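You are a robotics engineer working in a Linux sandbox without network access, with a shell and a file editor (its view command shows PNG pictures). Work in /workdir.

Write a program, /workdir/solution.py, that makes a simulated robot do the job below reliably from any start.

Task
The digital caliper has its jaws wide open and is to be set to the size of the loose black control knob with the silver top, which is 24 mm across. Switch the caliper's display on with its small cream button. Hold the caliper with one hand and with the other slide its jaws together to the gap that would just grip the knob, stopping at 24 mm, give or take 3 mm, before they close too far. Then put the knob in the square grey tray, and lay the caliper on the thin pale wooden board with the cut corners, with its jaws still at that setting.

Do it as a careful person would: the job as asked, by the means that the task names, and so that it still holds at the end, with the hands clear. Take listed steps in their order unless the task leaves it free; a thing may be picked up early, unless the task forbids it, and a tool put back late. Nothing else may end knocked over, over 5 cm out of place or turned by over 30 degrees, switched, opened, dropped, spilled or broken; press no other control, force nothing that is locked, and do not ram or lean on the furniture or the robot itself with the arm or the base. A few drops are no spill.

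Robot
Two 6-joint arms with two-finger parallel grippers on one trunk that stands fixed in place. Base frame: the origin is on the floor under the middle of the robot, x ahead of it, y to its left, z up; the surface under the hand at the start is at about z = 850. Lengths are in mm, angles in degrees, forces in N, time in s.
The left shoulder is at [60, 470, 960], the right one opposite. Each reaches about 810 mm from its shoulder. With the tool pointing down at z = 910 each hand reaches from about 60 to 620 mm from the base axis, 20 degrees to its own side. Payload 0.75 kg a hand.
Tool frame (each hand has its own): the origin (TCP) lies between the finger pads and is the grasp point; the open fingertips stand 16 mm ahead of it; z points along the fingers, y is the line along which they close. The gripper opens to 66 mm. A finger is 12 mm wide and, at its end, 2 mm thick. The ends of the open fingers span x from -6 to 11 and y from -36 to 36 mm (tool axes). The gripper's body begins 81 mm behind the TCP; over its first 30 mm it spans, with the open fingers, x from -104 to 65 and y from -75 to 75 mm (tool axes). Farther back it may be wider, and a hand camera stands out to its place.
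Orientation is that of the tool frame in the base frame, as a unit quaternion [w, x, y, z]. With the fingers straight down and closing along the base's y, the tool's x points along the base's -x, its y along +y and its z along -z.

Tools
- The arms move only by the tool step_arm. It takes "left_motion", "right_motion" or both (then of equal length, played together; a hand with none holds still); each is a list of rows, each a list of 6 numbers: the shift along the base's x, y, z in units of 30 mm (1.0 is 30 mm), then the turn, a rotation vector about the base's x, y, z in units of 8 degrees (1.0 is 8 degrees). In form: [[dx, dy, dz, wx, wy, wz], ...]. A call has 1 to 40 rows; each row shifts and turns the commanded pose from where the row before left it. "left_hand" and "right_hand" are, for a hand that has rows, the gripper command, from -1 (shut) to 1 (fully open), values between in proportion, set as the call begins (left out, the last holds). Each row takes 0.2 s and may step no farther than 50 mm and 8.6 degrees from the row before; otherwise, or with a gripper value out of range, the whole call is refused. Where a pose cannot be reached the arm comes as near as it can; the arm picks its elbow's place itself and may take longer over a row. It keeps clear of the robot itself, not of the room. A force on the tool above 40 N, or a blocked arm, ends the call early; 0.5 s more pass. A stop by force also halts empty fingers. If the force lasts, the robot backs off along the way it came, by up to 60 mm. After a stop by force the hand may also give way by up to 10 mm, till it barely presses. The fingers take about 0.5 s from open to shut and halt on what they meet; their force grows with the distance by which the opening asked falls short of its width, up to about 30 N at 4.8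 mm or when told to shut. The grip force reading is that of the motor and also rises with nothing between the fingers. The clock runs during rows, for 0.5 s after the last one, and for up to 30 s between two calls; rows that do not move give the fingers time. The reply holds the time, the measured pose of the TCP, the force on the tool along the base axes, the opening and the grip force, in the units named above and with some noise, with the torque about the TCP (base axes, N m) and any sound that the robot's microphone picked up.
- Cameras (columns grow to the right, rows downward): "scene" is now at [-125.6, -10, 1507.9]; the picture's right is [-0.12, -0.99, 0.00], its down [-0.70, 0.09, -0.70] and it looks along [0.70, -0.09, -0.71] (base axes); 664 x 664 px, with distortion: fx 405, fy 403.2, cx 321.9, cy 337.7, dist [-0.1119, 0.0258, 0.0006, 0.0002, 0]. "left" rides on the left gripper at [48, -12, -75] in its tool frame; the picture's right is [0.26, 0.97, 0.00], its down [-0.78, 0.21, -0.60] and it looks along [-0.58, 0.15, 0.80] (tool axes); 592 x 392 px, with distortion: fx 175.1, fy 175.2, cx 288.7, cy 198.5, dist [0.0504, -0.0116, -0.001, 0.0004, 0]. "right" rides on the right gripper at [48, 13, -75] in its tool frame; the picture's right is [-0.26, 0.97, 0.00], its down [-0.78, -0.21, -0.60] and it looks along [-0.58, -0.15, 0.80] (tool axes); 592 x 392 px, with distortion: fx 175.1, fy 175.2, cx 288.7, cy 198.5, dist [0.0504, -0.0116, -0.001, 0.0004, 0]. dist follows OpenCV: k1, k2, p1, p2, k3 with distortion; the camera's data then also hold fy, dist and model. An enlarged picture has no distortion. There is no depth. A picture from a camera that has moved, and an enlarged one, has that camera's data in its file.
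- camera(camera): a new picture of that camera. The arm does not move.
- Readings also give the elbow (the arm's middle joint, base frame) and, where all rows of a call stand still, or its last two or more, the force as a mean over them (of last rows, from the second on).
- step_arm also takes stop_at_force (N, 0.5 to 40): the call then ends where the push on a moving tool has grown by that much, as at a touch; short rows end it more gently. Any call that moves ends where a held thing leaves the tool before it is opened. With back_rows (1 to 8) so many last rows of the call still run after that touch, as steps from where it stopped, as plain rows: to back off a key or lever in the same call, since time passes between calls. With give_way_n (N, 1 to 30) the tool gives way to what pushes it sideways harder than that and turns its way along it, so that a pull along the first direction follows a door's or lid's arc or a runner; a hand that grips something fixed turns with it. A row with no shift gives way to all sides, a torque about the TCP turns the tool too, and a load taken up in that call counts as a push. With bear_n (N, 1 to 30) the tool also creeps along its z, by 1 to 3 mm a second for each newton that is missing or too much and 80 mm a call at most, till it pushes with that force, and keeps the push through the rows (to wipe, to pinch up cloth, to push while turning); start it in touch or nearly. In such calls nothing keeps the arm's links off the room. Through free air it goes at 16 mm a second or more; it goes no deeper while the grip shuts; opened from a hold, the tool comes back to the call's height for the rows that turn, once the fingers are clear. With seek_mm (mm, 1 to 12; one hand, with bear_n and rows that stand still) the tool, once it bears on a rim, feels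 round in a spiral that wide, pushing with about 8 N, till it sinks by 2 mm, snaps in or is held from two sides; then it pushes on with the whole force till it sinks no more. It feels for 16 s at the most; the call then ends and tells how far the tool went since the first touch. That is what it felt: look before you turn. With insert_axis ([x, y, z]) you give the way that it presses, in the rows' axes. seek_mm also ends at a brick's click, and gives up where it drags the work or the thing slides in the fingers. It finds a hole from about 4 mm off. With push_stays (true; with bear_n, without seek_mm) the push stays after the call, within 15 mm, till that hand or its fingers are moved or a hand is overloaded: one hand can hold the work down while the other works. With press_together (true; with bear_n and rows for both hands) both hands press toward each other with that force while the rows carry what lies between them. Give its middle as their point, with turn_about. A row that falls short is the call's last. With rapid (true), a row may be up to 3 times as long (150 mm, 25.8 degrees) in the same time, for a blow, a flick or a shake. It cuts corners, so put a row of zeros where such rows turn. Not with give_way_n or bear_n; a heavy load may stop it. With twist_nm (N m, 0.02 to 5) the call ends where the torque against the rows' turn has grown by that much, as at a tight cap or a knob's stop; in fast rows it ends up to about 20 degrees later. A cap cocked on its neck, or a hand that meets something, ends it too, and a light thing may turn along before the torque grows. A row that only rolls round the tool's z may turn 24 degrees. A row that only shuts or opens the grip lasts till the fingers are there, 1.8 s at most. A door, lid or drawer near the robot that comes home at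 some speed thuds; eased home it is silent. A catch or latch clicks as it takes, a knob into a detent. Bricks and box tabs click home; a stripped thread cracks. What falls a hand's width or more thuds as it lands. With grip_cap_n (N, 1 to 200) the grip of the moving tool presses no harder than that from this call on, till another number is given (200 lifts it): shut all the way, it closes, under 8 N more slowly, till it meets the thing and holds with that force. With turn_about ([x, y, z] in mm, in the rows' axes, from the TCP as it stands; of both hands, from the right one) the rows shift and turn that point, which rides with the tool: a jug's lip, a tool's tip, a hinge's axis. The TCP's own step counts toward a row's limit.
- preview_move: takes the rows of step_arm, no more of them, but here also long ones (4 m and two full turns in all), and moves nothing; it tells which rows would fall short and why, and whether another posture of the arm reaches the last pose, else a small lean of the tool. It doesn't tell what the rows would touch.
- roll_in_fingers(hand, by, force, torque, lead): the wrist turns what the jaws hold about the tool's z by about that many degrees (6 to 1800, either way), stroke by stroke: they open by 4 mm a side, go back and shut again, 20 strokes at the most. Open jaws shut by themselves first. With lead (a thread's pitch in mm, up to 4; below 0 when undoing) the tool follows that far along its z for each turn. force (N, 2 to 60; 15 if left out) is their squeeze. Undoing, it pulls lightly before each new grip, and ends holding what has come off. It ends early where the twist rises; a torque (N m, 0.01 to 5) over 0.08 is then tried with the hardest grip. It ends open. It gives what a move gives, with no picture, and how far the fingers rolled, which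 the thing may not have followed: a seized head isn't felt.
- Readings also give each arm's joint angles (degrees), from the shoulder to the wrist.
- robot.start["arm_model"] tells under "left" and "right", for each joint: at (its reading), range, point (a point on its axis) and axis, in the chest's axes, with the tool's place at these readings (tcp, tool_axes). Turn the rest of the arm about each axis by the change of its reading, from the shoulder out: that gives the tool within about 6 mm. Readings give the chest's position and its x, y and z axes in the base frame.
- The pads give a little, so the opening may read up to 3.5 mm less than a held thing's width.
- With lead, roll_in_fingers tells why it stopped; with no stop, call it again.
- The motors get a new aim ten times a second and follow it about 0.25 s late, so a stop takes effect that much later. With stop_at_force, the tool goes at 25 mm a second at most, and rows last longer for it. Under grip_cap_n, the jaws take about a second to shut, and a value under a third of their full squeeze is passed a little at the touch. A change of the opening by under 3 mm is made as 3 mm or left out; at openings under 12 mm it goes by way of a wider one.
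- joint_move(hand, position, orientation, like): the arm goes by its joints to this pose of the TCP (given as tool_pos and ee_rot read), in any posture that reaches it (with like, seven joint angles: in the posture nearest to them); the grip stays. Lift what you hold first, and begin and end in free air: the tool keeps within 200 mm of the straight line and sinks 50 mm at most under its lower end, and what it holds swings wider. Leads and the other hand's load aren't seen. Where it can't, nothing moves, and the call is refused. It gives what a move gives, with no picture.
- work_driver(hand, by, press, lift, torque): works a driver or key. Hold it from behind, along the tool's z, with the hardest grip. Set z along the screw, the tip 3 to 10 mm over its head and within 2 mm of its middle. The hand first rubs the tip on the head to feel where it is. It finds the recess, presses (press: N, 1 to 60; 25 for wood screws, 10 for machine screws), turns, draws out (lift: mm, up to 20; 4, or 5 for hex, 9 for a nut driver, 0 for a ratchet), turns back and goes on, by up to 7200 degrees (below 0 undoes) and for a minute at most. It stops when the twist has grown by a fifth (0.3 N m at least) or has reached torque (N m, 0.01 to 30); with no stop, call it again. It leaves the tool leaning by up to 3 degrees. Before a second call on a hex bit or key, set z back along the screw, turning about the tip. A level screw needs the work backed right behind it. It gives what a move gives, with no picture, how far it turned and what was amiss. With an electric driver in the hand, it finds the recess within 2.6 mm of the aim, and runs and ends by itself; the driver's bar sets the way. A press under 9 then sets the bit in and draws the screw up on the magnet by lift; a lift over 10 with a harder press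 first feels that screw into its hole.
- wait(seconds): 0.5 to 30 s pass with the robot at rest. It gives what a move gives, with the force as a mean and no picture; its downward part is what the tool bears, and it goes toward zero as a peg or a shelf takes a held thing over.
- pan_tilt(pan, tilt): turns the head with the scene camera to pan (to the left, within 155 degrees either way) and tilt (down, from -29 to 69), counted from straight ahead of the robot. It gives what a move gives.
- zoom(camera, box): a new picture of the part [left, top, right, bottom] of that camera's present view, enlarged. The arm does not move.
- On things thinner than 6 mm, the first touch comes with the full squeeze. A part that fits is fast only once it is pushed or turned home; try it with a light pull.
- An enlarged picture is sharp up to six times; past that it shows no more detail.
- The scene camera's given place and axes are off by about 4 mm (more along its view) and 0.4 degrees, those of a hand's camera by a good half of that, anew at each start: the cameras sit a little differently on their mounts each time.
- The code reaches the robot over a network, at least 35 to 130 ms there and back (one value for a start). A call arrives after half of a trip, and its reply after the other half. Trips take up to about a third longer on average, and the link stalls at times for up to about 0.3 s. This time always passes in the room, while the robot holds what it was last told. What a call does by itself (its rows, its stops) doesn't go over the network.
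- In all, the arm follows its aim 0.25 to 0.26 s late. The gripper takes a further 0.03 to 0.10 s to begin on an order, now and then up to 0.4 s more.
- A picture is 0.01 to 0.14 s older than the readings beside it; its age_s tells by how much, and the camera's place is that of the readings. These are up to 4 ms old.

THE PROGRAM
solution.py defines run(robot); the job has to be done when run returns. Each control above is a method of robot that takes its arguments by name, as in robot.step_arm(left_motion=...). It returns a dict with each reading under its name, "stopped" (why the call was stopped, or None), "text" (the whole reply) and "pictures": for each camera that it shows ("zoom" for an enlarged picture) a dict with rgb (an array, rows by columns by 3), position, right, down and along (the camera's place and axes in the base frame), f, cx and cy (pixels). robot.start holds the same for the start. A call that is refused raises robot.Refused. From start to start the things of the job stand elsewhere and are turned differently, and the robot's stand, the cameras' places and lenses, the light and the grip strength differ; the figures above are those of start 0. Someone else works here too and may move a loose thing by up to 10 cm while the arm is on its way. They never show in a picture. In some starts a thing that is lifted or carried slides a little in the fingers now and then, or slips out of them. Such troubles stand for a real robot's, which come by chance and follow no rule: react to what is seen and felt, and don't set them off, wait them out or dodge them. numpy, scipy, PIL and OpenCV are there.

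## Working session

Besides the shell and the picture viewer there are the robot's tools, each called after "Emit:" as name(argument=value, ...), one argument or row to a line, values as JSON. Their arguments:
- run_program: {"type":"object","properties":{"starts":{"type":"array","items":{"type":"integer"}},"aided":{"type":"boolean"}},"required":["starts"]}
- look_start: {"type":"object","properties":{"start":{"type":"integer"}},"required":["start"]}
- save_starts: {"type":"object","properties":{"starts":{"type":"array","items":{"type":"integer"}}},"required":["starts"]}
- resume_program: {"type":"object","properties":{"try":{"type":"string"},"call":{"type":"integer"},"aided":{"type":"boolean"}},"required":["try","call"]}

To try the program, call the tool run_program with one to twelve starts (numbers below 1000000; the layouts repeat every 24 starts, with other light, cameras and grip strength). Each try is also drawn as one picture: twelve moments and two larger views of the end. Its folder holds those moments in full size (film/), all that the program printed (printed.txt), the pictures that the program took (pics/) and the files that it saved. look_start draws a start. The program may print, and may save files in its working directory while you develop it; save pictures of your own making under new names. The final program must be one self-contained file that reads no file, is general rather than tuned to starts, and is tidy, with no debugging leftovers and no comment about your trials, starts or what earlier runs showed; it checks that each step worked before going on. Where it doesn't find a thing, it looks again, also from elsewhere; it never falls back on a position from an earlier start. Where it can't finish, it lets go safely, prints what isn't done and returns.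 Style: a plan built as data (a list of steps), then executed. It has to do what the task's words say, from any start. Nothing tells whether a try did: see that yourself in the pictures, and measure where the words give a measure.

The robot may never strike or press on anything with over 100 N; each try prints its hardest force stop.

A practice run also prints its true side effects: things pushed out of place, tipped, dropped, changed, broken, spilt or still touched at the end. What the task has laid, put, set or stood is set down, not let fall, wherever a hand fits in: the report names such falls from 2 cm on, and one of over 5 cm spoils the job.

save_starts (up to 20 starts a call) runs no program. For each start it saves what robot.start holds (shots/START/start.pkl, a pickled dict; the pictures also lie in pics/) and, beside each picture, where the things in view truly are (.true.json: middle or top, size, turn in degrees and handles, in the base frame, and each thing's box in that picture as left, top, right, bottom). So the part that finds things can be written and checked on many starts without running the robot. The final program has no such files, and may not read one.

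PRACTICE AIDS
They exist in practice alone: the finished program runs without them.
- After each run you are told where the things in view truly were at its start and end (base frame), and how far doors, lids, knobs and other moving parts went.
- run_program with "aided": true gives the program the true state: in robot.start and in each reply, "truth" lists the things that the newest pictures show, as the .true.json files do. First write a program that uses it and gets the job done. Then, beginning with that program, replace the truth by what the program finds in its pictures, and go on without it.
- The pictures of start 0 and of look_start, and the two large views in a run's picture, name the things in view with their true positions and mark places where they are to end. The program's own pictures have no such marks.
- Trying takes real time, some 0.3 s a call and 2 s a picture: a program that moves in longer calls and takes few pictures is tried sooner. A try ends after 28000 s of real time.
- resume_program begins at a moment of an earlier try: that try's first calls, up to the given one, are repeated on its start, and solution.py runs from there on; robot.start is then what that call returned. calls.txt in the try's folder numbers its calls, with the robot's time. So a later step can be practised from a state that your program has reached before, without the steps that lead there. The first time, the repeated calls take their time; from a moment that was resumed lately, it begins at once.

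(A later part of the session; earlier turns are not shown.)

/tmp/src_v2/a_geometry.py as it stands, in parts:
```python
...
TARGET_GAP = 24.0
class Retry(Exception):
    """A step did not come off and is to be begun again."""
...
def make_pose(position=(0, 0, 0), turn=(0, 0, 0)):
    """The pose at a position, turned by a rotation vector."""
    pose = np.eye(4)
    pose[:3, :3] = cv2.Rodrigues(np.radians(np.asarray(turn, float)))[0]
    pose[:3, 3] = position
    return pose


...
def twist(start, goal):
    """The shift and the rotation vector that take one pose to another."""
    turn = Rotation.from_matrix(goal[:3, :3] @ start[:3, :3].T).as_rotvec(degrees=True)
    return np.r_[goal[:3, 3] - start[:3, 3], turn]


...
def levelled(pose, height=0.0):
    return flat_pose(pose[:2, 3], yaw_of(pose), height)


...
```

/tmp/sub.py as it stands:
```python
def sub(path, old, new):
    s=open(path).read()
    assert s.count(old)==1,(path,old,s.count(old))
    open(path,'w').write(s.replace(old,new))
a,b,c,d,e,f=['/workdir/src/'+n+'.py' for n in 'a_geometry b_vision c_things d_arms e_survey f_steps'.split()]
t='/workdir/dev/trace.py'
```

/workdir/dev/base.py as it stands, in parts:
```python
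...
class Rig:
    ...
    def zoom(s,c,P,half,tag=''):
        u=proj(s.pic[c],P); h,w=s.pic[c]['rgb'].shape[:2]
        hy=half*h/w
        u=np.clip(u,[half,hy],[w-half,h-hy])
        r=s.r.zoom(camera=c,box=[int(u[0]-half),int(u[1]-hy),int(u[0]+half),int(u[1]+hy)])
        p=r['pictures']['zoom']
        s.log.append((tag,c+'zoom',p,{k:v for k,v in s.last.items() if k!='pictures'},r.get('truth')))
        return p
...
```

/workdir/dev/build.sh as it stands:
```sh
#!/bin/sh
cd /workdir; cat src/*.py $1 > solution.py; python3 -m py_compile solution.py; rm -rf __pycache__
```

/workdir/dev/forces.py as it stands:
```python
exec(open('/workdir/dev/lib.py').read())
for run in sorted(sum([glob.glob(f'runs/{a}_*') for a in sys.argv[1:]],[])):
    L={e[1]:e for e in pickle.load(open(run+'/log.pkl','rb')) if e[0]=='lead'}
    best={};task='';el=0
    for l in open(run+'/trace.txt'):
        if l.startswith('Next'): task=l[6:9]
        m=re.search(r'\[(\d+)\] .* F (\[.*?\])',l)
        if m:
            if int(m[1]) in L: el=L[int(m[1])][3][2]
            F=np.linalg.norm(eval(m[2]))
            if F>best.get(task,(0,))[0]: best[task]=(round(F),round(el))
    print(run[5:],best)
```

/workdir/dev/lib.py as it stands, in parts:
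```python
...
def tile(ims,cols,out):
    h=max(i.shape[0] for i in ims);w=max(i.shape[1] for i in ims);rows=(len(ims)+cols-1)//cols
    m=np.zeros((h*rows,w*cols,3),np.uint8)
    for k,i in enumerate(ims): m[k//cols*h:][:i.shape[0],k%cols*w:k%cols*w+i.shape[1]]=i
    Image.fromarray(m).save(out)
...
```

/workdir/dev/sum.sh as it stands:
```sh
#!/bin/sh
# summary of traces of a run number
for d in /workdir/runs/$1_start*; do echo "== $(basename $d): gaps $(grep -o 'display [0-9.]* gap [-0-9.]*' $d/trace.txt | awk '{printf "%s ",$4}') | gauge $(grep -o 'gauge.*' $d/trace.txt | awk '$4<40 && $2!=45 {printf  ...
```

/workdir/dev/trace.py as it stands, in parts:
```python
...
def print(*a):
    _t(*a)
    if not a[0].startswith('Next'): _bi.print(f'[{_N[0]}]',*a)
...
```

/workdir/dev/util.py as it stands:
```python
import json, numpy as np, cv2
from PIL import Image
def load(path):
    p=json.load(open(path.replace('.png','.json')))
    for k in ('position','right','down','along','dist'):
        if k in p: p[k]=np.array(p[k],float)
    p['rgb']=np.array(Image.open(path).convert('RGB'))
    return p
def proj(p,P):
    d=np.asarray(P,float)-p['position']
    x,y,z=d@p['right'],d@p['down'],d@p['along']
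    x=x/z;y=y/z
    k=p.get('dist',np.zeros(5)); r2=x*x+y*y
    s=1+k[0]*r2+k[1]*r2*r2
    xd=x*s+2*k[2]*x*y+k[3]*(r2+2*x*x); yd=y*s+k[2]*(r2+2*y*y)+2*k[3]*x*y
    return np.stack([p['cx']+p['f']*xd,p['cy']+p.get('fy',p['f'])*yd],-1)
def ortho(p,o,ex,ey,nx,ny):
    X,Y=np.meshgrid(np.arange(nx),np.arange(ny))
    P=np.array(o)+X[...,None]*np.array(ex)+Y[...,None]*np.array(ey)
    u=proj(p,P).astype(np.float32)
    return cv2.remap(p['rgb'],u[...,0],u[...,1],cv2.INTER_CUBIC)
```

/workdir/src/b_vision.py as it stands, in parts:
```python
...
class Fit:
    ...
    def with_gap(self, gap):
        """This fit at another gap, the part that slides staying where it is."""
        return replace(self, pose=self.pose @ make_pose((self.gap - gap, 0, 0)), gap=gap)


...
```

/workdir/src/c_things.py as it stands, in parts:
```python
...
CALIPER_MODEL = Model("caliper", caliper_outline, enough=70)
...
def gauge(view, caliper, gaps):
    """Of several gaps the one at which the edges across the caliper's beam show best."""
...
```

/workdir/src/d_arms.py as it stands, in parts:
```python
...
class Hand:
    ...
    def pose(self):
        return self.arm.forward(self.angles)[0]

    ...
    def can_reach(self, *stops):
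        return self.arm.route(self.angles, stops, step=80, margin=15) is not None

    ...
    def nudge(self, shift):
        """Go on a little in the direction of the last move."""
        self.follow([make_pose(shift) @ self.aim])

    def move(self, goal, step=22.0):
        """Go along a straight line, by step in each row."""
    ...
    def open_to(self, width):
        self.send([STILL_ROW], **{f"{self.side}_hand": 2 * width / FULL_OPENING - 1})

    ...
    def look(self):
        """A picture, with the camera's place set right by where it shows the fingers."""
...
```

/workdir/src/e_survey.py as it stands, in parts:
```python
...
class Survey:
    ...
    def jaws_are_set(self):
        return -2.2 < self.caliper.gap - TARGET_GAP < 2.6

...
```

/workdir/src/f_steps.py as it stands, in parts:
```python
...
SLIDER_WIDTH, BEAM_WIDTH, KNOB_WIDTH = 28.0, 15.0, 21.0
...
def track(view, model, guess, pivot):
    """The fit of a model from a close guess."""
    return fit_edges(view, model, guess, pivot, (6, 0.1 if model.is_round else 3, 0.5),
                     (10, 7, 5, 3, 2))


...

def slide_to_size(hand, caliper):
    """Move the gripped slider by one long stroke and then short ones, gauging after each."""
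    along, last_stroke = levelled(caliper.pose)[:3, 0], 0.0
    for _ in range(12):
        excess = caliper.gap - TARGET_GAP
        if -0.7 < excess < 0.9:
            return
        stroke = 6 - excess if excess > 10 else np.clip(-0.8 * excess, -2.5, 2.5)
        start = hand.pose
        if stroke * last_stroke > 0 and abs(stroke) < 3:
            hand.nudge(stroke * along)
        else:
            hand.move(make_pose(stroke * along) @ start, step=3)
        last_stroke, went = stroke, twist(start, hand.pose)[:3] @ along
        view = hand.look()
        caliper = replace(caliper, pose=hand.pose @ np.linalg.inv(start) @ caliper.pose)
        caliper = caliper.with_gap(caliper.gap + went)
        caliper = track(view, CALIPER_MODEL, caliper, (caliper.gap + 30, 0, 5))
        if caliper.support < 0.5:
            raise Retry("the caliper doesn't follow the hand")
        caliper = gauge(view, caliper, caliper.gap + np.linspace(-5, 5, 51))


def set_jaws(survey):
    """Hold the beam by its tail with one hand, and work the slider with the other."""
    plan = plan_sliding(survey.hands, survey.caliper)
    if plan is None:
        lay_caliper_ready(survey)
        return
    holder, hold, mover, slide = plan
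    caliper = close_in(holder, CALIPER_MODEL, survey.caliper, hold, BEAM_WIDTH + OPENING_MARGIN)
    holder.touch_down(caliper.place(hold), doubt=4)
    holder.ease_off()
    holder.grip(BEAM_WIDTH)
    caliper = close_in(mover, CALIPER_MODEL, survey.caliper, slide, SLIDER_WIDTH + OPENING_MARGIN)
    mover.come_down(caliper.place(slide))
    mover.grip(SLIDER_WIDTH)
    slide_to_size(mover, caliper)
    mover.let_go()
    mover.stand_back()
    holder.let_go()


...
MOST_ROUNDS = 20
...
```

```bash
cd /workdir; dev/sum.sh 018 | cut -c1-170; python3 dev/forces.py 018; for s in 17 25 34; do echo "--- $s"; grep -v sink runs/018_start$s/trace.txt | grep -B7 -A9 "stopped:" | cut -c1-135; done; grep -c "left the tool" runs/01[0345]_*/printed.txt | grep -v ":0"
```

```text
== 018_start17: gaps 70.12 70.16 67.52 63.97 64.46 24.87 24.86 25.24  | gauge 31.2 28.5 27.0 24.9  | touch [2.0,2.4,-0.2] [0.7,2.2,0.2] [-0.2,-0.8,-0.4] [1.9,-0.9,-1.3] [
== 018_start19: gaps 70.06 72.26 24.64 24.66 24.76 24.87  | gauge 29.2 27.8 25.8 24.5  | touch [0.8,-2.1,-0.3] [1.0,-0.2,-1.1] [0.2,-0.3,-1.1] [0.8,0.7,0.2] 
== 018_start24: gaps 69.96 72.17 24.11 24.11 24.17  | gauge 30.6 28.1 25.7 24.2  | touch [1.2,-1.6,-0.6] [0.7,0.2,0.2] [1.8,-1.5,-0.5] [1.7,0.8,0.6] 
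== 018_start25: gaps 70.06 72.77 24.55 24.57 24.79 25.12  | gauge 30.9 29.2 26.7 25.1 23.1 22.4 22.9 23.1 24.4  | touch [0.5,-2.1,0.1] [-0.8,-0.8,0.4] [2.0,-1.0,0.0] [1.6
== 018_start27: gaps 70.02 71.24 24.25 24.25 24.6  | gauge 30.6 28.2 25.3 24.3  | touch [-0.2,-2.0,0.4] [0.6,-0.5,0.1] [1.3,-1.4,-0.2] [-0.0,1.1,-2.6] 
== 018_start30: gaps 70.42 72.09 72.73 24.37 24.37 24.65  | gauge 30.5 28.3 26.2 24.4  | touch [1.3,-0.7,-0.5] [0.1,-1.2,1.9] [0.7,0.5,0.9] [2.0,-1.0,-1.9] [0.4,0.7,-3.4]
== 018_start34: gaps 70.71 71.37 24.23 24.22 24.72 25.09  | gauge 32.0 28.7 26.2 25.0 24.0  | touch [1.0,-1.6,0.1] [2.3,1.9,0.9] [1.8,-1.3,2.8] [0.7,0.5,-4.6] 
== 018_start38: gaps 69.9 71.6 72.43 24.72 24.71 25.12  | gauge 32.4 29.8 26.6 25.4 24.8  | touch [-0.1,-1.9,-0.4] [1.6,-1.3,0.8] [-0.4,0.2,1.3] [1.7,-1.3,-0.1] [-0.0,0.6
018_start17 {'': (16, 110), 'swi': (18, 74), 'sli': (22, 108), 'put': (21, 76), 'lay': (22, 66)}
018_start19 {'': (12, 110), 'swi': (21, 61), 'sli': (21, 84), 'put': (21, 73), 'lay': (22, 66)}
018_start24 {'': (13, 111), 'swi': (21, 80), 'sli': (21, 76), 'put': (23, 63), 'lay': (19, 71)}
018_start25 {'': (13, 111), 'swi': (18, 77), 'sli': (19, 95), 'put': (19, 78), 'lay': (20, 77)}
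018_start27 {'': (12, 111), 'swi': (24, 67), 'sli': (25, 82), 'put': (33, 40), 'lay': (17, 103)}
018_start30 {'': (15, 111), 'swi': (17, 96), 'sli': (19, 101), 'put': (17, 104), 'lay': (24, 64)}
018_start34 {'': (16, 111), 'swi': (17, 93), 'sli': (19, 103), 'put': (22, 84), 'lay': (26, 53)}
018_start38 {'': (16, 111), 'swi': (24, 63), 'sli': (33, 47), 'put': (23, 67), 'lay': (32, 50)}
--- 17
 [66] right move [428.0, -96.0, 890.0] hd -92 err [1.2, 0.7, 0.2] [0.1, -0.1, 0.1] F [2.0, 1.0, 6.0] w 50.0
 [67] right look shift [-0.4, -2.1, 1.4]
    sight caliper moved [0.1, -0.1, -0.4] tilt [-0.1, 0.3] yaw -92.1 z -0.3 gap 63.8 201 0.93
 [68] right move [428.0, -96.0, 877.0] hd -92 err [-0.7, -1.0, 0.3] [-0.2, -0.2, 0.1] F [2.0, 1.0, 5.0] w 50.0
 [72] right open_to 0 -> 27.8 33.3 [426.5, -96.0, 870.1] [-2.0, -2.0, 5.0]
 [73] right move [426.0, -96.0, 908.0] hd -92 err [0.2, 0.9, -0.4] [0.1, 0.1, 0.0] F [-0.0, 0.0, -8.0] w 27.8
 [74] right move [389.0, -42.0, 908.0] hd -91 err [-0.9, -0.3, -0.9] [0.1, 0.0, -0.2] F [-11.0, -12.0, 1.0] w 27.8
   stopped: clock: 163.2 | left_tool_pos: [308.1, 433.6, 1081.5] | left_ee_rot: [0.037, -0.016, 0.999, -0.029] | left_force: [-0.3, 0.0
   ! move stopped in row 9 (right hand): the held thing left the tool; the commanded pose is now the measured one
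Beginning again: stopped in row 9 (right hand): the held thing left the tool; the commanded pose is now the measured one.
 [76] right open_to 38 -> 38.0 0.1 [351.3, 11.8, 909.3] [2.0, 3.0, 2.0]
 [77] right move [351.0, 12.0, 944.0] hd -90 err [0.0, 0.6, -3.3] [0.1, -0.2, 0.2] F [-2.0, 1.0, -9.0] w 38.0
 [78] right move [304.0, -442.0, 1061.0] hd 180 err [-0.2, 2.2, 13.4] [-1.1, -0.7, -0.0] F [1.0, 1.0, -7.0] w 38.0
 [79] right open_to 66 -> 66.0 0.1 [302.9, -440.0, 1076.0] [-1.0, -2.0, -7.0]
    rating caliper 0.51 [352.0, 48.0]
 [81] found caliper [352.2, 47.8] -90 scene
    gauge 45.0 -> 65.0
--- 25
 [126] right open_to 50 -> 49.8 0.1 [342.7, 20.9, 914.9] [-4.0, -4.0, 3.0]
 [127] right move [346.0, 21.0, 890.0] hd -95 err [-1.0, -0.3, 1.1] [0.1, 0.3, 0.1] F [0.0, 1.0, 5.0] w 49.8
 [128] right look shift [-3.1, 1.3, 0.9]
    sight caliper moved [0.6, -0.2, -0.1] tilt [-0.1, 0.4] yaw -94.5 z -0.1 gap 24.3 135 0.89
 [129] right move [346.0, 21.0, 877.0] hd -95 err [-0.9, 0.6, 0.2] [0.0, 0.2, 0.1] F [2.0, 3.0, 6.0] w 49.8
 [134] right open_to 0 -> 27.9 32.8 [347.4, 20.3, 871.1] [4.0, 4.0, 7.0]
 [135] right move [347.0, 20.0, 909.0] hd -95 err [1.3, -0.6, -1.1] [-0.1, -0.4, -0.2] F [-1.0, -1.0, -10.0] w 27.9
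   stopped: clock: 233.9 | left_tool_pos: [295.4, 441.4, 1075.9] | left_ee_rot: [-0.002, -0.038, 0.999, -0.031] | left_force: [5.1, 0.0
   ! move stopped in row 9 (right hand): the held thing left the tool; the commanded pose is now the measured one
Beginning again: stopped in row 9 (right hand): the held thing left the tool; the commanded pose is now the measured one.
 [137] right open_to 38 -> 37.9 0.0 [355.2, -52.7, 913.1] [-2.0, -2.0, -1.0]
 [138] right move [355.0, -53.0, 948.0] hd -102 err [0.4, 0.3, -2.3] [-0.3, 0.2, 0.1] F [-0.0, 0.0, -9.0] w 37.9
 [139] right move [304.0, -442.0, 1061.0] hd 180 err [1.4, 3.0, 8.0] [-0.5, -0.9, 0.1] F [2.0, 3.0, -8.0] w 37.9
 [140] right open_to 66 -> 65.9 0.2 [305.2, -438.8, 1069.2] [0.0, 1.0, -0.0]
    rating caliper 0.56 [342.0, 11.0]
 [142] found caliper [342.5, 11.2] -98 scene
    gauge 45.0 -> 25.0
--- 34
 [113] right open_to 50 -> 50.0 0.0 [363.9, 71.2, 909.9] [4.0, 8.0, 5.0]
 [114] right move [365.0, 73.0, 890.0] hd -89 err [-2.2, -1.8, -3.4] [-0.2, 0.0, 0.3] F [-8.0, -12.0, 2.0] w 50.0
 [115] right look shift [2.1, 2.3, 1.0]
    sight caliper moved [0.1, 0.1, -0.7] tilt [-0.1, 0.2] yaw -89.1 z -0.6 gap 24.3 137 0.82
 [116] right move [365.0, 73.0, 877.0] hd -89 err [-0.9, -0.5, -1.3] [-0.4, 0.4, 0.3] F [-12.0, -16.0, 2.0] w 50.0
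 [121] right open_to 0 -> 28.1 21.6 [367.2, 74.4, 870.1] [-5.0, -7.0, 3.0]
 [122] right move [367.0, 74.0, 908.0] hd -89 err [1.3, 1.0, 0.1] [0.5, -0.3, -0.2] F [-1.0, -2.0, -9.0] w 28.1
   stopped: clock: 224.3 | left_tool_pos: [298.6, 437.8, 1064.2] | left_ee_rot: [0.018, -0.01, 1.0, -0.008] | left_force: [1.6, 0.1, 1.
   ! move stopped in row 11 (right hand): the held thing left the tool; the commanded pose is now the measured one
Beginning again: stopped in row 11 (right hand): the held thing left the tool; the commanded pose is now the measured one.
 [124] right open_to 38 -> 38.0 0.0 [370.7, -12.9, 914.5] [-2.0, -3.0, -1.0]
 [125] right move [371.0, -13.0, 950.0] hd -101 err [0.3, 1.7, -3.7] [-0.2, 0.5, -0.1] F [-0.0, -1.0, -10.0] w 38.0
 [126] right move [304.0, -442.0, 1061.0] hd 180 err [-1.6, 2.7, 8.6] [-0.5, -1.0, 0.3] F [0.0, 2.0, -9.0] w 38.0
 [127] right open_to 66 -> 65.9 0.1 [302.3, -439.3, 1069.9] [-4.0, -1.0, -3.0]
    rating caliper 0.54 [378.0, 38.0]
 [129] found caliper [377.5, 37.5] -98 scene
    gauge 45.0 -> 24.5
runs/010_start1/printed.txt:1
```

```bash
cd /workdir; cat > solution.py <<'E'
def run(robot):
    def show(n,r): print(n,{k[6:]:r[k] for k in r if k.startswith('right_') and k[6:] in('tool_pos','width','grasp_force')}, (r.get('stopped') or '')[:60])
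    robot.camera(camera='right')
    robot.zoom(camera='scene',box=[270,300,400,430])
    show('wait',robot.wait(seconds=3))
    robot.camera(camera='right')
E
```

```text
(no output)
```

Emit:
resume_program(
  try="018_start25",
  call=135,
  aided=true,
)

```text
start 25: the program ran to its end; ended at 235 s after 4 calls; force stops 0; side effects: caliper slider is still touched; picture: runs/019_start25/film.png
truly, at the start (base frame, mm): digital caliper middle [331.0, -18.0, 853.0], turned -95.0 degrees; caliper slider middle [342.0, -15.0, 857.0], slid to 70.0 (shut 0.0, open 149.0); spare control knob middle [449.0, 92.0, 857.0], turned 19.0 degrees; grey tray top [552.0, 136.0, 854.0], turned -113.0 degrees; maple cover blank middle [357.0, -356.0, 854.0], turned 4.0 degrees; soldering jig middle [540.0, -30.0, 864.0], turned -75.0 degrees; grey tray middle [552.0, 136.0, 862.0], turned -113.0 degrees; pot nut spanner middle [480.0, 275.0, 851.0], turned -88.0 degrees; white guitar pick middle [528.0, 245.0, 851.0], turned -85.0 degrees; orange guitar pick middle [528.0, 285.0, 851.0], turned -121.0 degrees; steel bridge plate middle [645.0, -40.0, 857.0], turned -98.0 degrees
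truly, at the end (base frame, mm): caliper power button middle [341.0, 28.0, 903.0], slid to -0.0 (shut 0.0, open 1.0); digital caliper middle [334.0, -19.0, 892.0], turned -95.0 degrees; caliper slider middle [350.0, 29.0, 896.0], slid to 24.3 (shut 0.0, open 149.0); spare control knob middle [553.0, 137.0, 861.0], turned 25.0 degrees; grey tray top [553.0, 136.0, 854.0], turned -113.0 degrees; maple cover blank middle [357.0, -356.0, 854.0], turned 4.0 degrees; soldering jig middle [540.0, -30.0, 864.0], turned -75.0 degrees; grey tray middle [553.0, 136.0, 862.0], turned -113.0 degrees; pot nut spanner middle [480.0, 275.0, 851.0], turned -88.0 degrees; white guitar pick middle [528.0, 245.0, 851.0], turned -85.0 degrees; steel bridge plate middle [645.0, -40.0, 857.0], turned -98.0 degrees; brass wire brush middle [532.0, 469.0, 862.0], turned -97.0 degrees; orange guitar pick middle [528.0, 285.0, 851.0], turned -121.0 degrees; yoghurt cup middle [584.0, 545.0, 877.0], turned -160.0 degrees; filter pointer knob middle [568.0, 625.0, 894.0], turned to 135.0 degrees (shut 0.0, open 150.0); plastic template middle [308.0, 610.0, 731.0], turned -90.0 degrees
truly, parts that move: caliper slider slides from 0 (shut) to 149 (open) mm: 70 at the start, 22.3 to 72.8 on the way, 24.3 at the end; kitchen scale tare button slides from 0 (shut) to 2 (open) mm: -0 at the start, -0 to -0 on the way, -0 at the end; amplifier volume knob turns from 0 (shut) to 300 (open) degrees: 0 at the start, 0 to 0 on the way, 0 at the end; caliper power button slides from 0 (shut) to 1 (open) mm: -0 at the start, -0 to -0 on the way, -0 at the end; filter pointer knob turns from 0 (shut) to 150 (open) degrees: 135 at the start, 135 to 135 on the way, 135 at the end
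wait {'tool_pos': [354.8, 16.3, 911.2], 'width': 27.9, 'grasp_force': 33.5}
```

```bash
cd /workdir; ls runs/019_start25/pics | tail -8; python3 - <<'E'
exec(open('/workdir/dev/lib.py').read())
fs=sorted(glob.glob('runs/019_start25/pics/*.png'))[-3:]
ims=[cv2.resize(np.array(Image.open(f).convert('RGB')),None,fx=1.0,fy=1.0) for f in fs]
ims=[cv2.resize(i,(int(i.shape[1]*400/i.shape[0]),400)) for i in ims]
tile(ims,3,'/tmp/a.png')
E
grep -A30 "Next: slide" runs/018_start25/trace.txt | head -0; grep -E "gauge|open_to 0 -> 2[78]" runs/018_start25/trace.txt | tr '\n' ';'
```

```text
165_right.json
165_right.png
166_zoom.json
166_zoom.png
168_right.json
168_right.png
    gauge 45.0 -> 70.0;    gauge 45.0 -> 73.0; [50] left open_to 0 -> 28.0 33.1 [340.6, -19.3, 870.5] [-5.0, 6.0, 4.0];    gauge 30.9 -> 30.9;    gauge 29.2 -> 29.2;    gauge 26.7 -> 26.7;    gauge 25.1 -> 25.1;    gauge 23.1 -> 23.1;    gauge 22.4 -> 22.4;    gauge 22.9 -> 22.9;    gauge 23.1 -> 23.1;    gauge 24.4 -> 24.4;    gauge 45.0 -> 24.5;    gauge 45.0 -> 24.5; [134] right open_to 0 -> 27.9 32.8 [347.4, 20.3, 871.1] [4.0, 4.0, 7.0];    gauge 45.0 -> 25.0; [157] right open_to 0 -> 27.9 32.6 [338.5, -25.5, 872.0] [3.0, 3.0, 6.0];    gauge 45.0 -> 25.5;
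```

View /tmp/a.png

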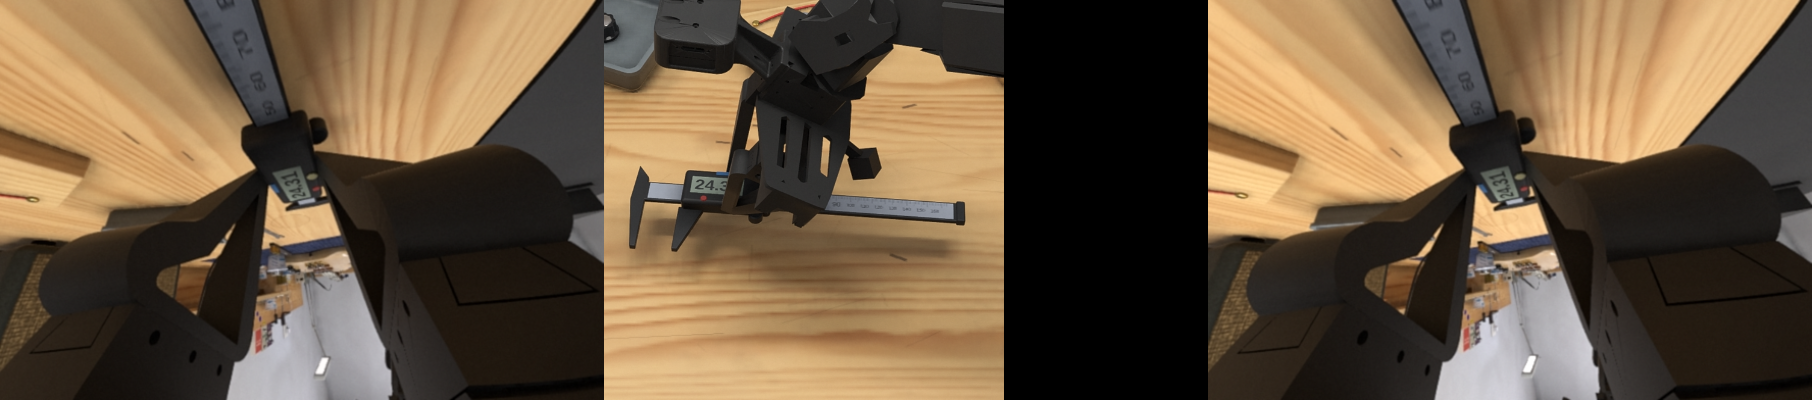

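```bash
cd /workdir; python3 - <<'E'
exec(open('/tmp/sub.py').read())
s=open(f).read()
i=s.index('def slide_to_size('); j=s.index('def set_jaws')
s=s[:i]+'''def slide_to_size(hand, caliper):
    """Move the gripped slider by one long stroke and then short ones, gauging after each."""
    along = levelled(caliper.pose)[:3, 0]
    for _ in range(16):
        excess, start = caliper.gap - TARGET_GAP, hand.pose
        if -1.1 < excess < 1.2:
            return
        if excess > 10:
            hand.move(make_pose((6 - excess) * along) @ start, step=3)
        else:
            hand.nudge(np.clip(-0.8 * excess, -2.5, 2.5) * along)
        caliper = replace(caliper, pose=hand.pose @ np.linalg.inv(start) @ caliper.pose)
        caliper = caliper.with_gap(caliper.gap + twist(start, hand.pose)[:3] @ along)
        view = hand.look()
        caliper = track(view, CALIPER_MODEL, caliper, (caliper.gap + 30, 0, 5))
        if caliper.support < 0.5:
            raise Retry("the slider doesn't follow the hand")
        caliper = gauge(view, caliper, caliper.gap + np.linspace(-5, 5, 51))


'''+s[j:]
open(f,'w').write(s)
sub(e,'-2.2 < self.caliper.gap','-1.9 < self.caliper.gap')
E
grep -h "display" runs/01[3458]_*/trace.txt | grep gap | awk '{print $2}' | sort -n | uniq -c | tr '\n' ' '
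cat > dev/drop.py <<'E'
# ---- development: drop the knob once, tilted
_dropped=[]
_sit=shift_into_tray
_co=carry_over
def carry_over(hand, *a):
    put=_co(hand,*a)
    if a[-2]!=KNOB_WIDTH or _dropped: return put
    _dropped.append(1)
    mode=int(hand.robot.start['left_tool_pos'][0]*10)%4
    back=hand.gripped_at[:3,3]-hand.pose[:3,3]; back[2]=0
    share=(0,0.5,1.0,0.8)[mode]; tilt=(60,0,60,75)[mode]
    if mode==1: share=53/np.linalg.norm(back)
    _bi.print('drop mode',mode)
    hand.move(make_pose(back*share)@hand.pose@make_pose(turn=(0,tilt,0)) if hand.can_reach(make_pose(back*share)@hand.pose@make_pose(turn=(0,tilt,0))) else make_pose(back*share)@hand.pose@make_pose(turn=(0,-35,0)),step=10)
    hand.open_to(40)
    raise Retry('dropped on purpose')
E
cat > /tmp/short.py <<'E'
PLAN=PLAN[2:3]; MOST_ROUNDS=2+1
E
dev/build.sh "dev/trace.py dev/drop.py /tmp/short.py"
```

```text
     23 0.01      13 0.02       3 0.51       6 0.52       3 0.53       7 0.54      10 0.55      13 0.56       5 0.57       3 0.58       6 0.59      24 0.6       9 0.61      28 0.62       7 0.63      10 0.64       7 0.65       2 0.66       5 0.67       2 0.68       1 0.69       1 0.71       1 0.72 
```

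Emit:
run_program(
  starts=[24,30,34,37],
  aided=true,
)

```text
start 24: the program ran to its end; ended at 109 s after 70 calls; force stops 0; side effects: spare knob tipped; spare control knob was let fall 2 cm into its place; picture: runs/020_start24/film.png
truly, at the start (base frame, mm): digital caliper middle [347.0, -24.0, 853.0], turned -90.0 degrees; caliper slider middle [359.0, -20.0, 857.0], slid to 70.0 (shut 0.0, open 149.0); spare control knob middle [450.0, 100.0, 857.0], turned -90.0 degrees; grey tray top [480.0, 200.0, 854.0], turned -90.0 degrees; maple cover blank middle [291.0, -307.0, 854.0], turned 19.0 degrees; grey tray middle [480.0, 200.0, 862.0], turned -90.0 degrees; soldering jig middle [540.0, 20.0, 864.0], turned -75.0 degrees; pot nut spanner middle [480.0, 325.0, 851.0], turned -88.0 degrees; white guitar pick middle [528.0, 295.0, 851.0], turned -86.0 degrees; orange guitar pick middle [528.0, 335.0, 851.0], turned -122.0 degrees
truly, at the end (base frame, mm): caliper power button middle [350.0, -22.0, 864.0], slid to -0.0 (shut 0.0, open 1.0); digital caliper middle [347.0, -24.0, 853.0], turned -90.0 degrees; caliper slider middle [359.0, -20.0, 857.0], slid to 70.0 (shut 0.0, open 149.0); spare control knob middle [498.0, 169.0, 864.0], turned -141.0 degrees; grey tray top [480.0, 200.0, 854.0], turned -90.0 degrees; maple cover blank middle [291.0, -307.0, 854.0], turned 19.0 degrees; spare guitar neck middle [505.0, -453.0, 863.0], turned -90.0 degrees; pot nut spanner middle [480.0, 325.0, 851.0], turned -88.0 degrees; brass wire brush middle [532.0, 519.0, 862.0], turned -98.0 degrees; orange guitar pick middle [528.0, 335.0, 851.0], turned -122.0 degrees; white guitar pick middle [528.0, 295.0, 851.0], turned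 -86.0 degrees; kitchen scale tare button middle [594.0, -425.0, 869.0], slid to -0.0 (shut 0.0, open 2.0); long fret stone middle [575.0, -535.0, 856.0], turned -86.0 degrees; grey tray middle [480.0, 200.0, 862.0], turned -90.0 degrees; yoghurt cup middle [584.0, 594.0, 877.0], turned -160.0 degrees; green screwdriver middle [568.0, -695.0, 858.0], turned -85.0 degrees
truly, parts that move: caliper slider slides from 0 (shut) to 149 (open) mm: 70 at the start, 70 to 70 on the way, 70 at the end; kitchen scale tare button slides from 0 (shut) to 2 (open) mm: -0 at the start, -0 to -0 on the way, -0 at the end; caliper power button slides from 0 (shut) to 1 (open) mm: -0 at the start, -0 to -0 on the way, -0 at the end; amplifier volume knob turns from 0 (shut) to 300 (open) degrees: 0 at the start, 0 to 0 on the way, 0 at the end
drop mode 0
[23] Beginning again: dropped on purpose.
[70] Not done: put the knob in the tray.
calls 70 real 191

start 30: the program ran to its end; ended at 48 s after 25 calls; force stops 0; side effects: spare knob tipped; picture: runs/020_start30/film.png
truly, at the start (base frame, mm): digital caliper middle [363.0, 74.0, 853.0], turned 1.0 degrees; caliper slider middle [359.0, 85.0, 857.0], slid to 70.0 (shut 0.0, open 149.0); spare control knob middle [450.0, 140.0, 857.0], turned 152.0 degrees; grey tray top [506.0, 245.0, 854.0], turned 156.0 degrees; maple cover blank middle [372.0, -290.0, 854.0], turned -101.0 degrees; grey tray middle [506.0, 245.0, 862.0], turned 156.0 degrees; pot nut spanner middle [480.0, 375.0, 851.0], turned -88.0 degrees; soldering jig middle [540.0, 70.0, 864.0], turned -75.0 degrees; white guitar pick middle [528.0, 345.0, 851.0], turned -85.0 degrees; orange guitar pick middle [528.0, 385.0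, 851.0], turned -121.0 degrees
truly, at the end (base frame, mm): caliper power button middle [361.0, 76.0, 864.0], slid to -0.0 (shut 0.0, open 1.0); digital caliper middle [363.0, 74.0, 853.0], turned 1.0 degrees; caliper slider middle [359.0, 85.0, 857.0], slid to 70.0 (shut 0.0, open 149.0); spare control knob middle [504.0, 153.0, 860.0], turned 2.0 degrees; grey tray top [506.0, 245.0, 854.0], turned 156.0 degrees; maple cover blank middle [372.0, -290.0, 854.0], turned -101.0 degrees; grey tray middle [506.0, 245.0, 862.0], turned 156.0 degrees; soldering jig middle [540.0, 70.0, 864.0], turned -75.0 degrees; white guitar pick middle [528.0, 345.0, 851.0], turned -85.0 degrees; pot nut spanner middle [480.0, 375.0, 851.0], turned -88.0 degrees; steel bridge plate middle [645.0, 60.0, 857.0], turned -98.0 degrees; spare guitar neck middle [505.0, -403.0, 863.0], turned -90.0 degrees; large sanding block middle [725.0, 75.0, 864.0], turned -84.0 degrees; amplifier volume knob middle [720.0, 328.0, 1053.0], turned to 0.0 degrees (shut 0.0, open 300.0); long fret stone middle [575.0, -485.0, 856.0], turned -86.0 degrees; silver jack plug middle [708.0, 374.0, 1053.0], turned -90.0 degrees
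truly, parts that move: caliper slider slides from 0 (shut) to 149 (open) mm: 70 at the start, 70 to 70 on the way, 70 at the end; filter pointer knob turns from 0 (shut) to 150 (open) degrees: 135 at the start, 135 to 135 on the way, 135 at the end; amplifier volume knob turns from 0 (shut) to 300 (open) degrees: 0 at the start, 0 to 0 on the way, 0 at the end; kitchen scale tare button slides from 0 (shut) to 2 (open) mm: -0 at the start, -0 to -0 on the way, -0 at the end; caliper power button slides from 0 (shut) to 1 (open) mm: -0 at the start, -0 to -0 on the way, -0 at the end
drop mode 3
[23] Beginning again: dropped on purpose.
[23] Beginning again: the left hand cannot get there.
[25] Beginning again: the left hand cannot get there.
[25] Not done: put the knob in the tray.
calls 25 real 89

start 34: the program ran to its end; ended at 114 s after 80 calls; force stops 0; side effects: spare knob tipped; picture: runs/020_start34/film.png
truly, at the start (base frame, mm): digital caliper middle [348.0, 26.0, 853.0], turned -90.0 degrees; caliper slider middle [359.0, 30.0, 857.0], slid to 70.0 (shut 0.0, open 149.0); spare control knob middle [450.0, 150.0, 857.0], turned -90.0 degrees; grey tray top [475.0, 244.0, 854.0], turned 156.0 degrees; maple cover blank middle [341.0, -201.0, 854.0], turned 8.0 degrees; grey tray middle [475.0, 244.0, 862.0], turned 156.0 degrees; pot nut spanner middle [480.0, 375.0, 851.0], turned -88.0 degrees; soldering jig middle [540.0, 70.0, 864.0], turned -75.0 degrees; white guitar pick middle [528.0, 345.0, 851.0], turned -85.0 degrees; orange guitar pick middle [528.0, 385.0, 851.0], turned -121.0 degrees
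truly, at the end (base frame, mm): 
truly, parts that move: caliper slider slides from 0 (shut) to 149 (open) mm: 70 at the start, 70 to 70 on the way, 70 at the end; filter pointer knob turns from 0 (shut) to 150 (open) degrees: 135 at the start, 135 to 135 on the way, 135 at the end; amplifier volume knob turns from 0 (shut) to 300 (open) degrees: 0 at the start, 0 to 0 on the way, 0 at the end; kitchen scale tare button slides from 0 (shut) to 2 (open) mm: -0 at the start, -0 to -0 on the way, -0 at the end; caliper power button slides from 0 (shut) to 1 (open) mm: -0 at the start, -0 to -0 on the way, -0 at the end
drop mode 1
[22] Beginning again: dropped on purpose.
[80] Beginning again: the knob is nowhere to be seen.
[80] Not done: put the knob in the tray.
calls 80 real 204

start 37: the program ran to its end; ended at 47 s after 20 calls; force stops 0; side effects: none; picture: runs/020_start37/film.png
truly, at the start (base frame, mm): digital caliper middle [347.0, -24.0, 853.0], turned -90.0 degrees; caliper slider middle [359.0, -20.0, 857.0], slid to 70.0 (shut 0.0, open 149.0); spare control knob middle [449.0, 93.0, 857.0], turned 58.0 degrees; grey tray top [461.0, 195.0, 854.0], turned -100.0 degrees; maple cover blank middle [311.0, -246.0, 854.0], turned 154.0 degrees; grey tray middle [461.0, 195.0, 862.0], turned -100.0 degrees; soldering jig middle [540.0, 20.0, 864.0], turned -75.0 degrees; pot nut spanner middle [480.0, 325.0, 851.0], turned -88.0 degrees; white guitar pick middle [528.0, 295.0, 851.0], turned -86.0 degrees; orange guitar pick middle [528.0, 335.0, 851.0], turned -122.0 degrees
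truly, at the end (base frame, mm): caliper power button middle [350.0, -22.0, 864.0], slid to -0.0 (shut 0.0, open 1.0); digital caliper middle [347.0, -24.0, 853.0], turned -90.0 degrees; caliper slider middle [359.0, -20.0, 857.0], slid to 70.0 (shut 0.0, open 149.0); spare control knob middle [410.0, 58.0, 857.0], turned 57.0 degrees; grey tray top [461.0, 195.0, 854.0], turned -100.0 degrees; maple cover blank middle [311.0, -246.0, 854.0], turned 154.0 degrees; spare guitar neck middle [505.0, -453.0, 863.0], turned -90.0 degrees; pot nut spanner middle [480.0, 325.0, 851.0], turned -88.0 degrees; brass wire brush middle [532.0, 519.0, 862.0], turned -98.0 degrees; orange guitar pick middle [528.0, 335.0, 851.0], turned -122.0 degrees; white guitar pick middle [528.0, 295.0, 851.0], turned -86.0 degrees; kitchen scale tare button middle [594.0, -425.0, 869.0], slid to -0.0 (shut 0.0, open 2.0); long fret stone middle [575.0, -535.0, 856.0], turned -86.0 degrees; grey tray middle [461.0, 195.0, 862.0], turned -100.0 degrees; yoghurt cup middle [584.0, 594.0, 877.0], turned -160.0 degrees; green screwdriver middle [568.0, -695.0, 858.0], turned -85.0 degrees
truly, parts that move: caliper slider slides from 0 (shut) to 149 (open) mm: 70 at the start, 70 to 70 on the way, 70 at the end; filter pointer knob turns from 0 (shut) to 150 (open) degrees: 135 at the start, 135 to 135 on the way, 135 at the end; caliper power button slides from 0 (shut) to 1 (open) mm: -0 at the start, -0 to -0 on the way, -0 at the end; amplifier volume knob turns from 0 (shut) to 300 (open) degrees: 0 at the start, 0 to 0 on the way, 0 at the end; kitchen scale tare button slides from 0 (shut) to 2 (open) mm: -0 at the start, -0 to -0 on the way, -0 at the end
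[10] Beginning again: the knob is not where it was.
[20] Not done: put the knob in the tray.
calls 20 real 111
```

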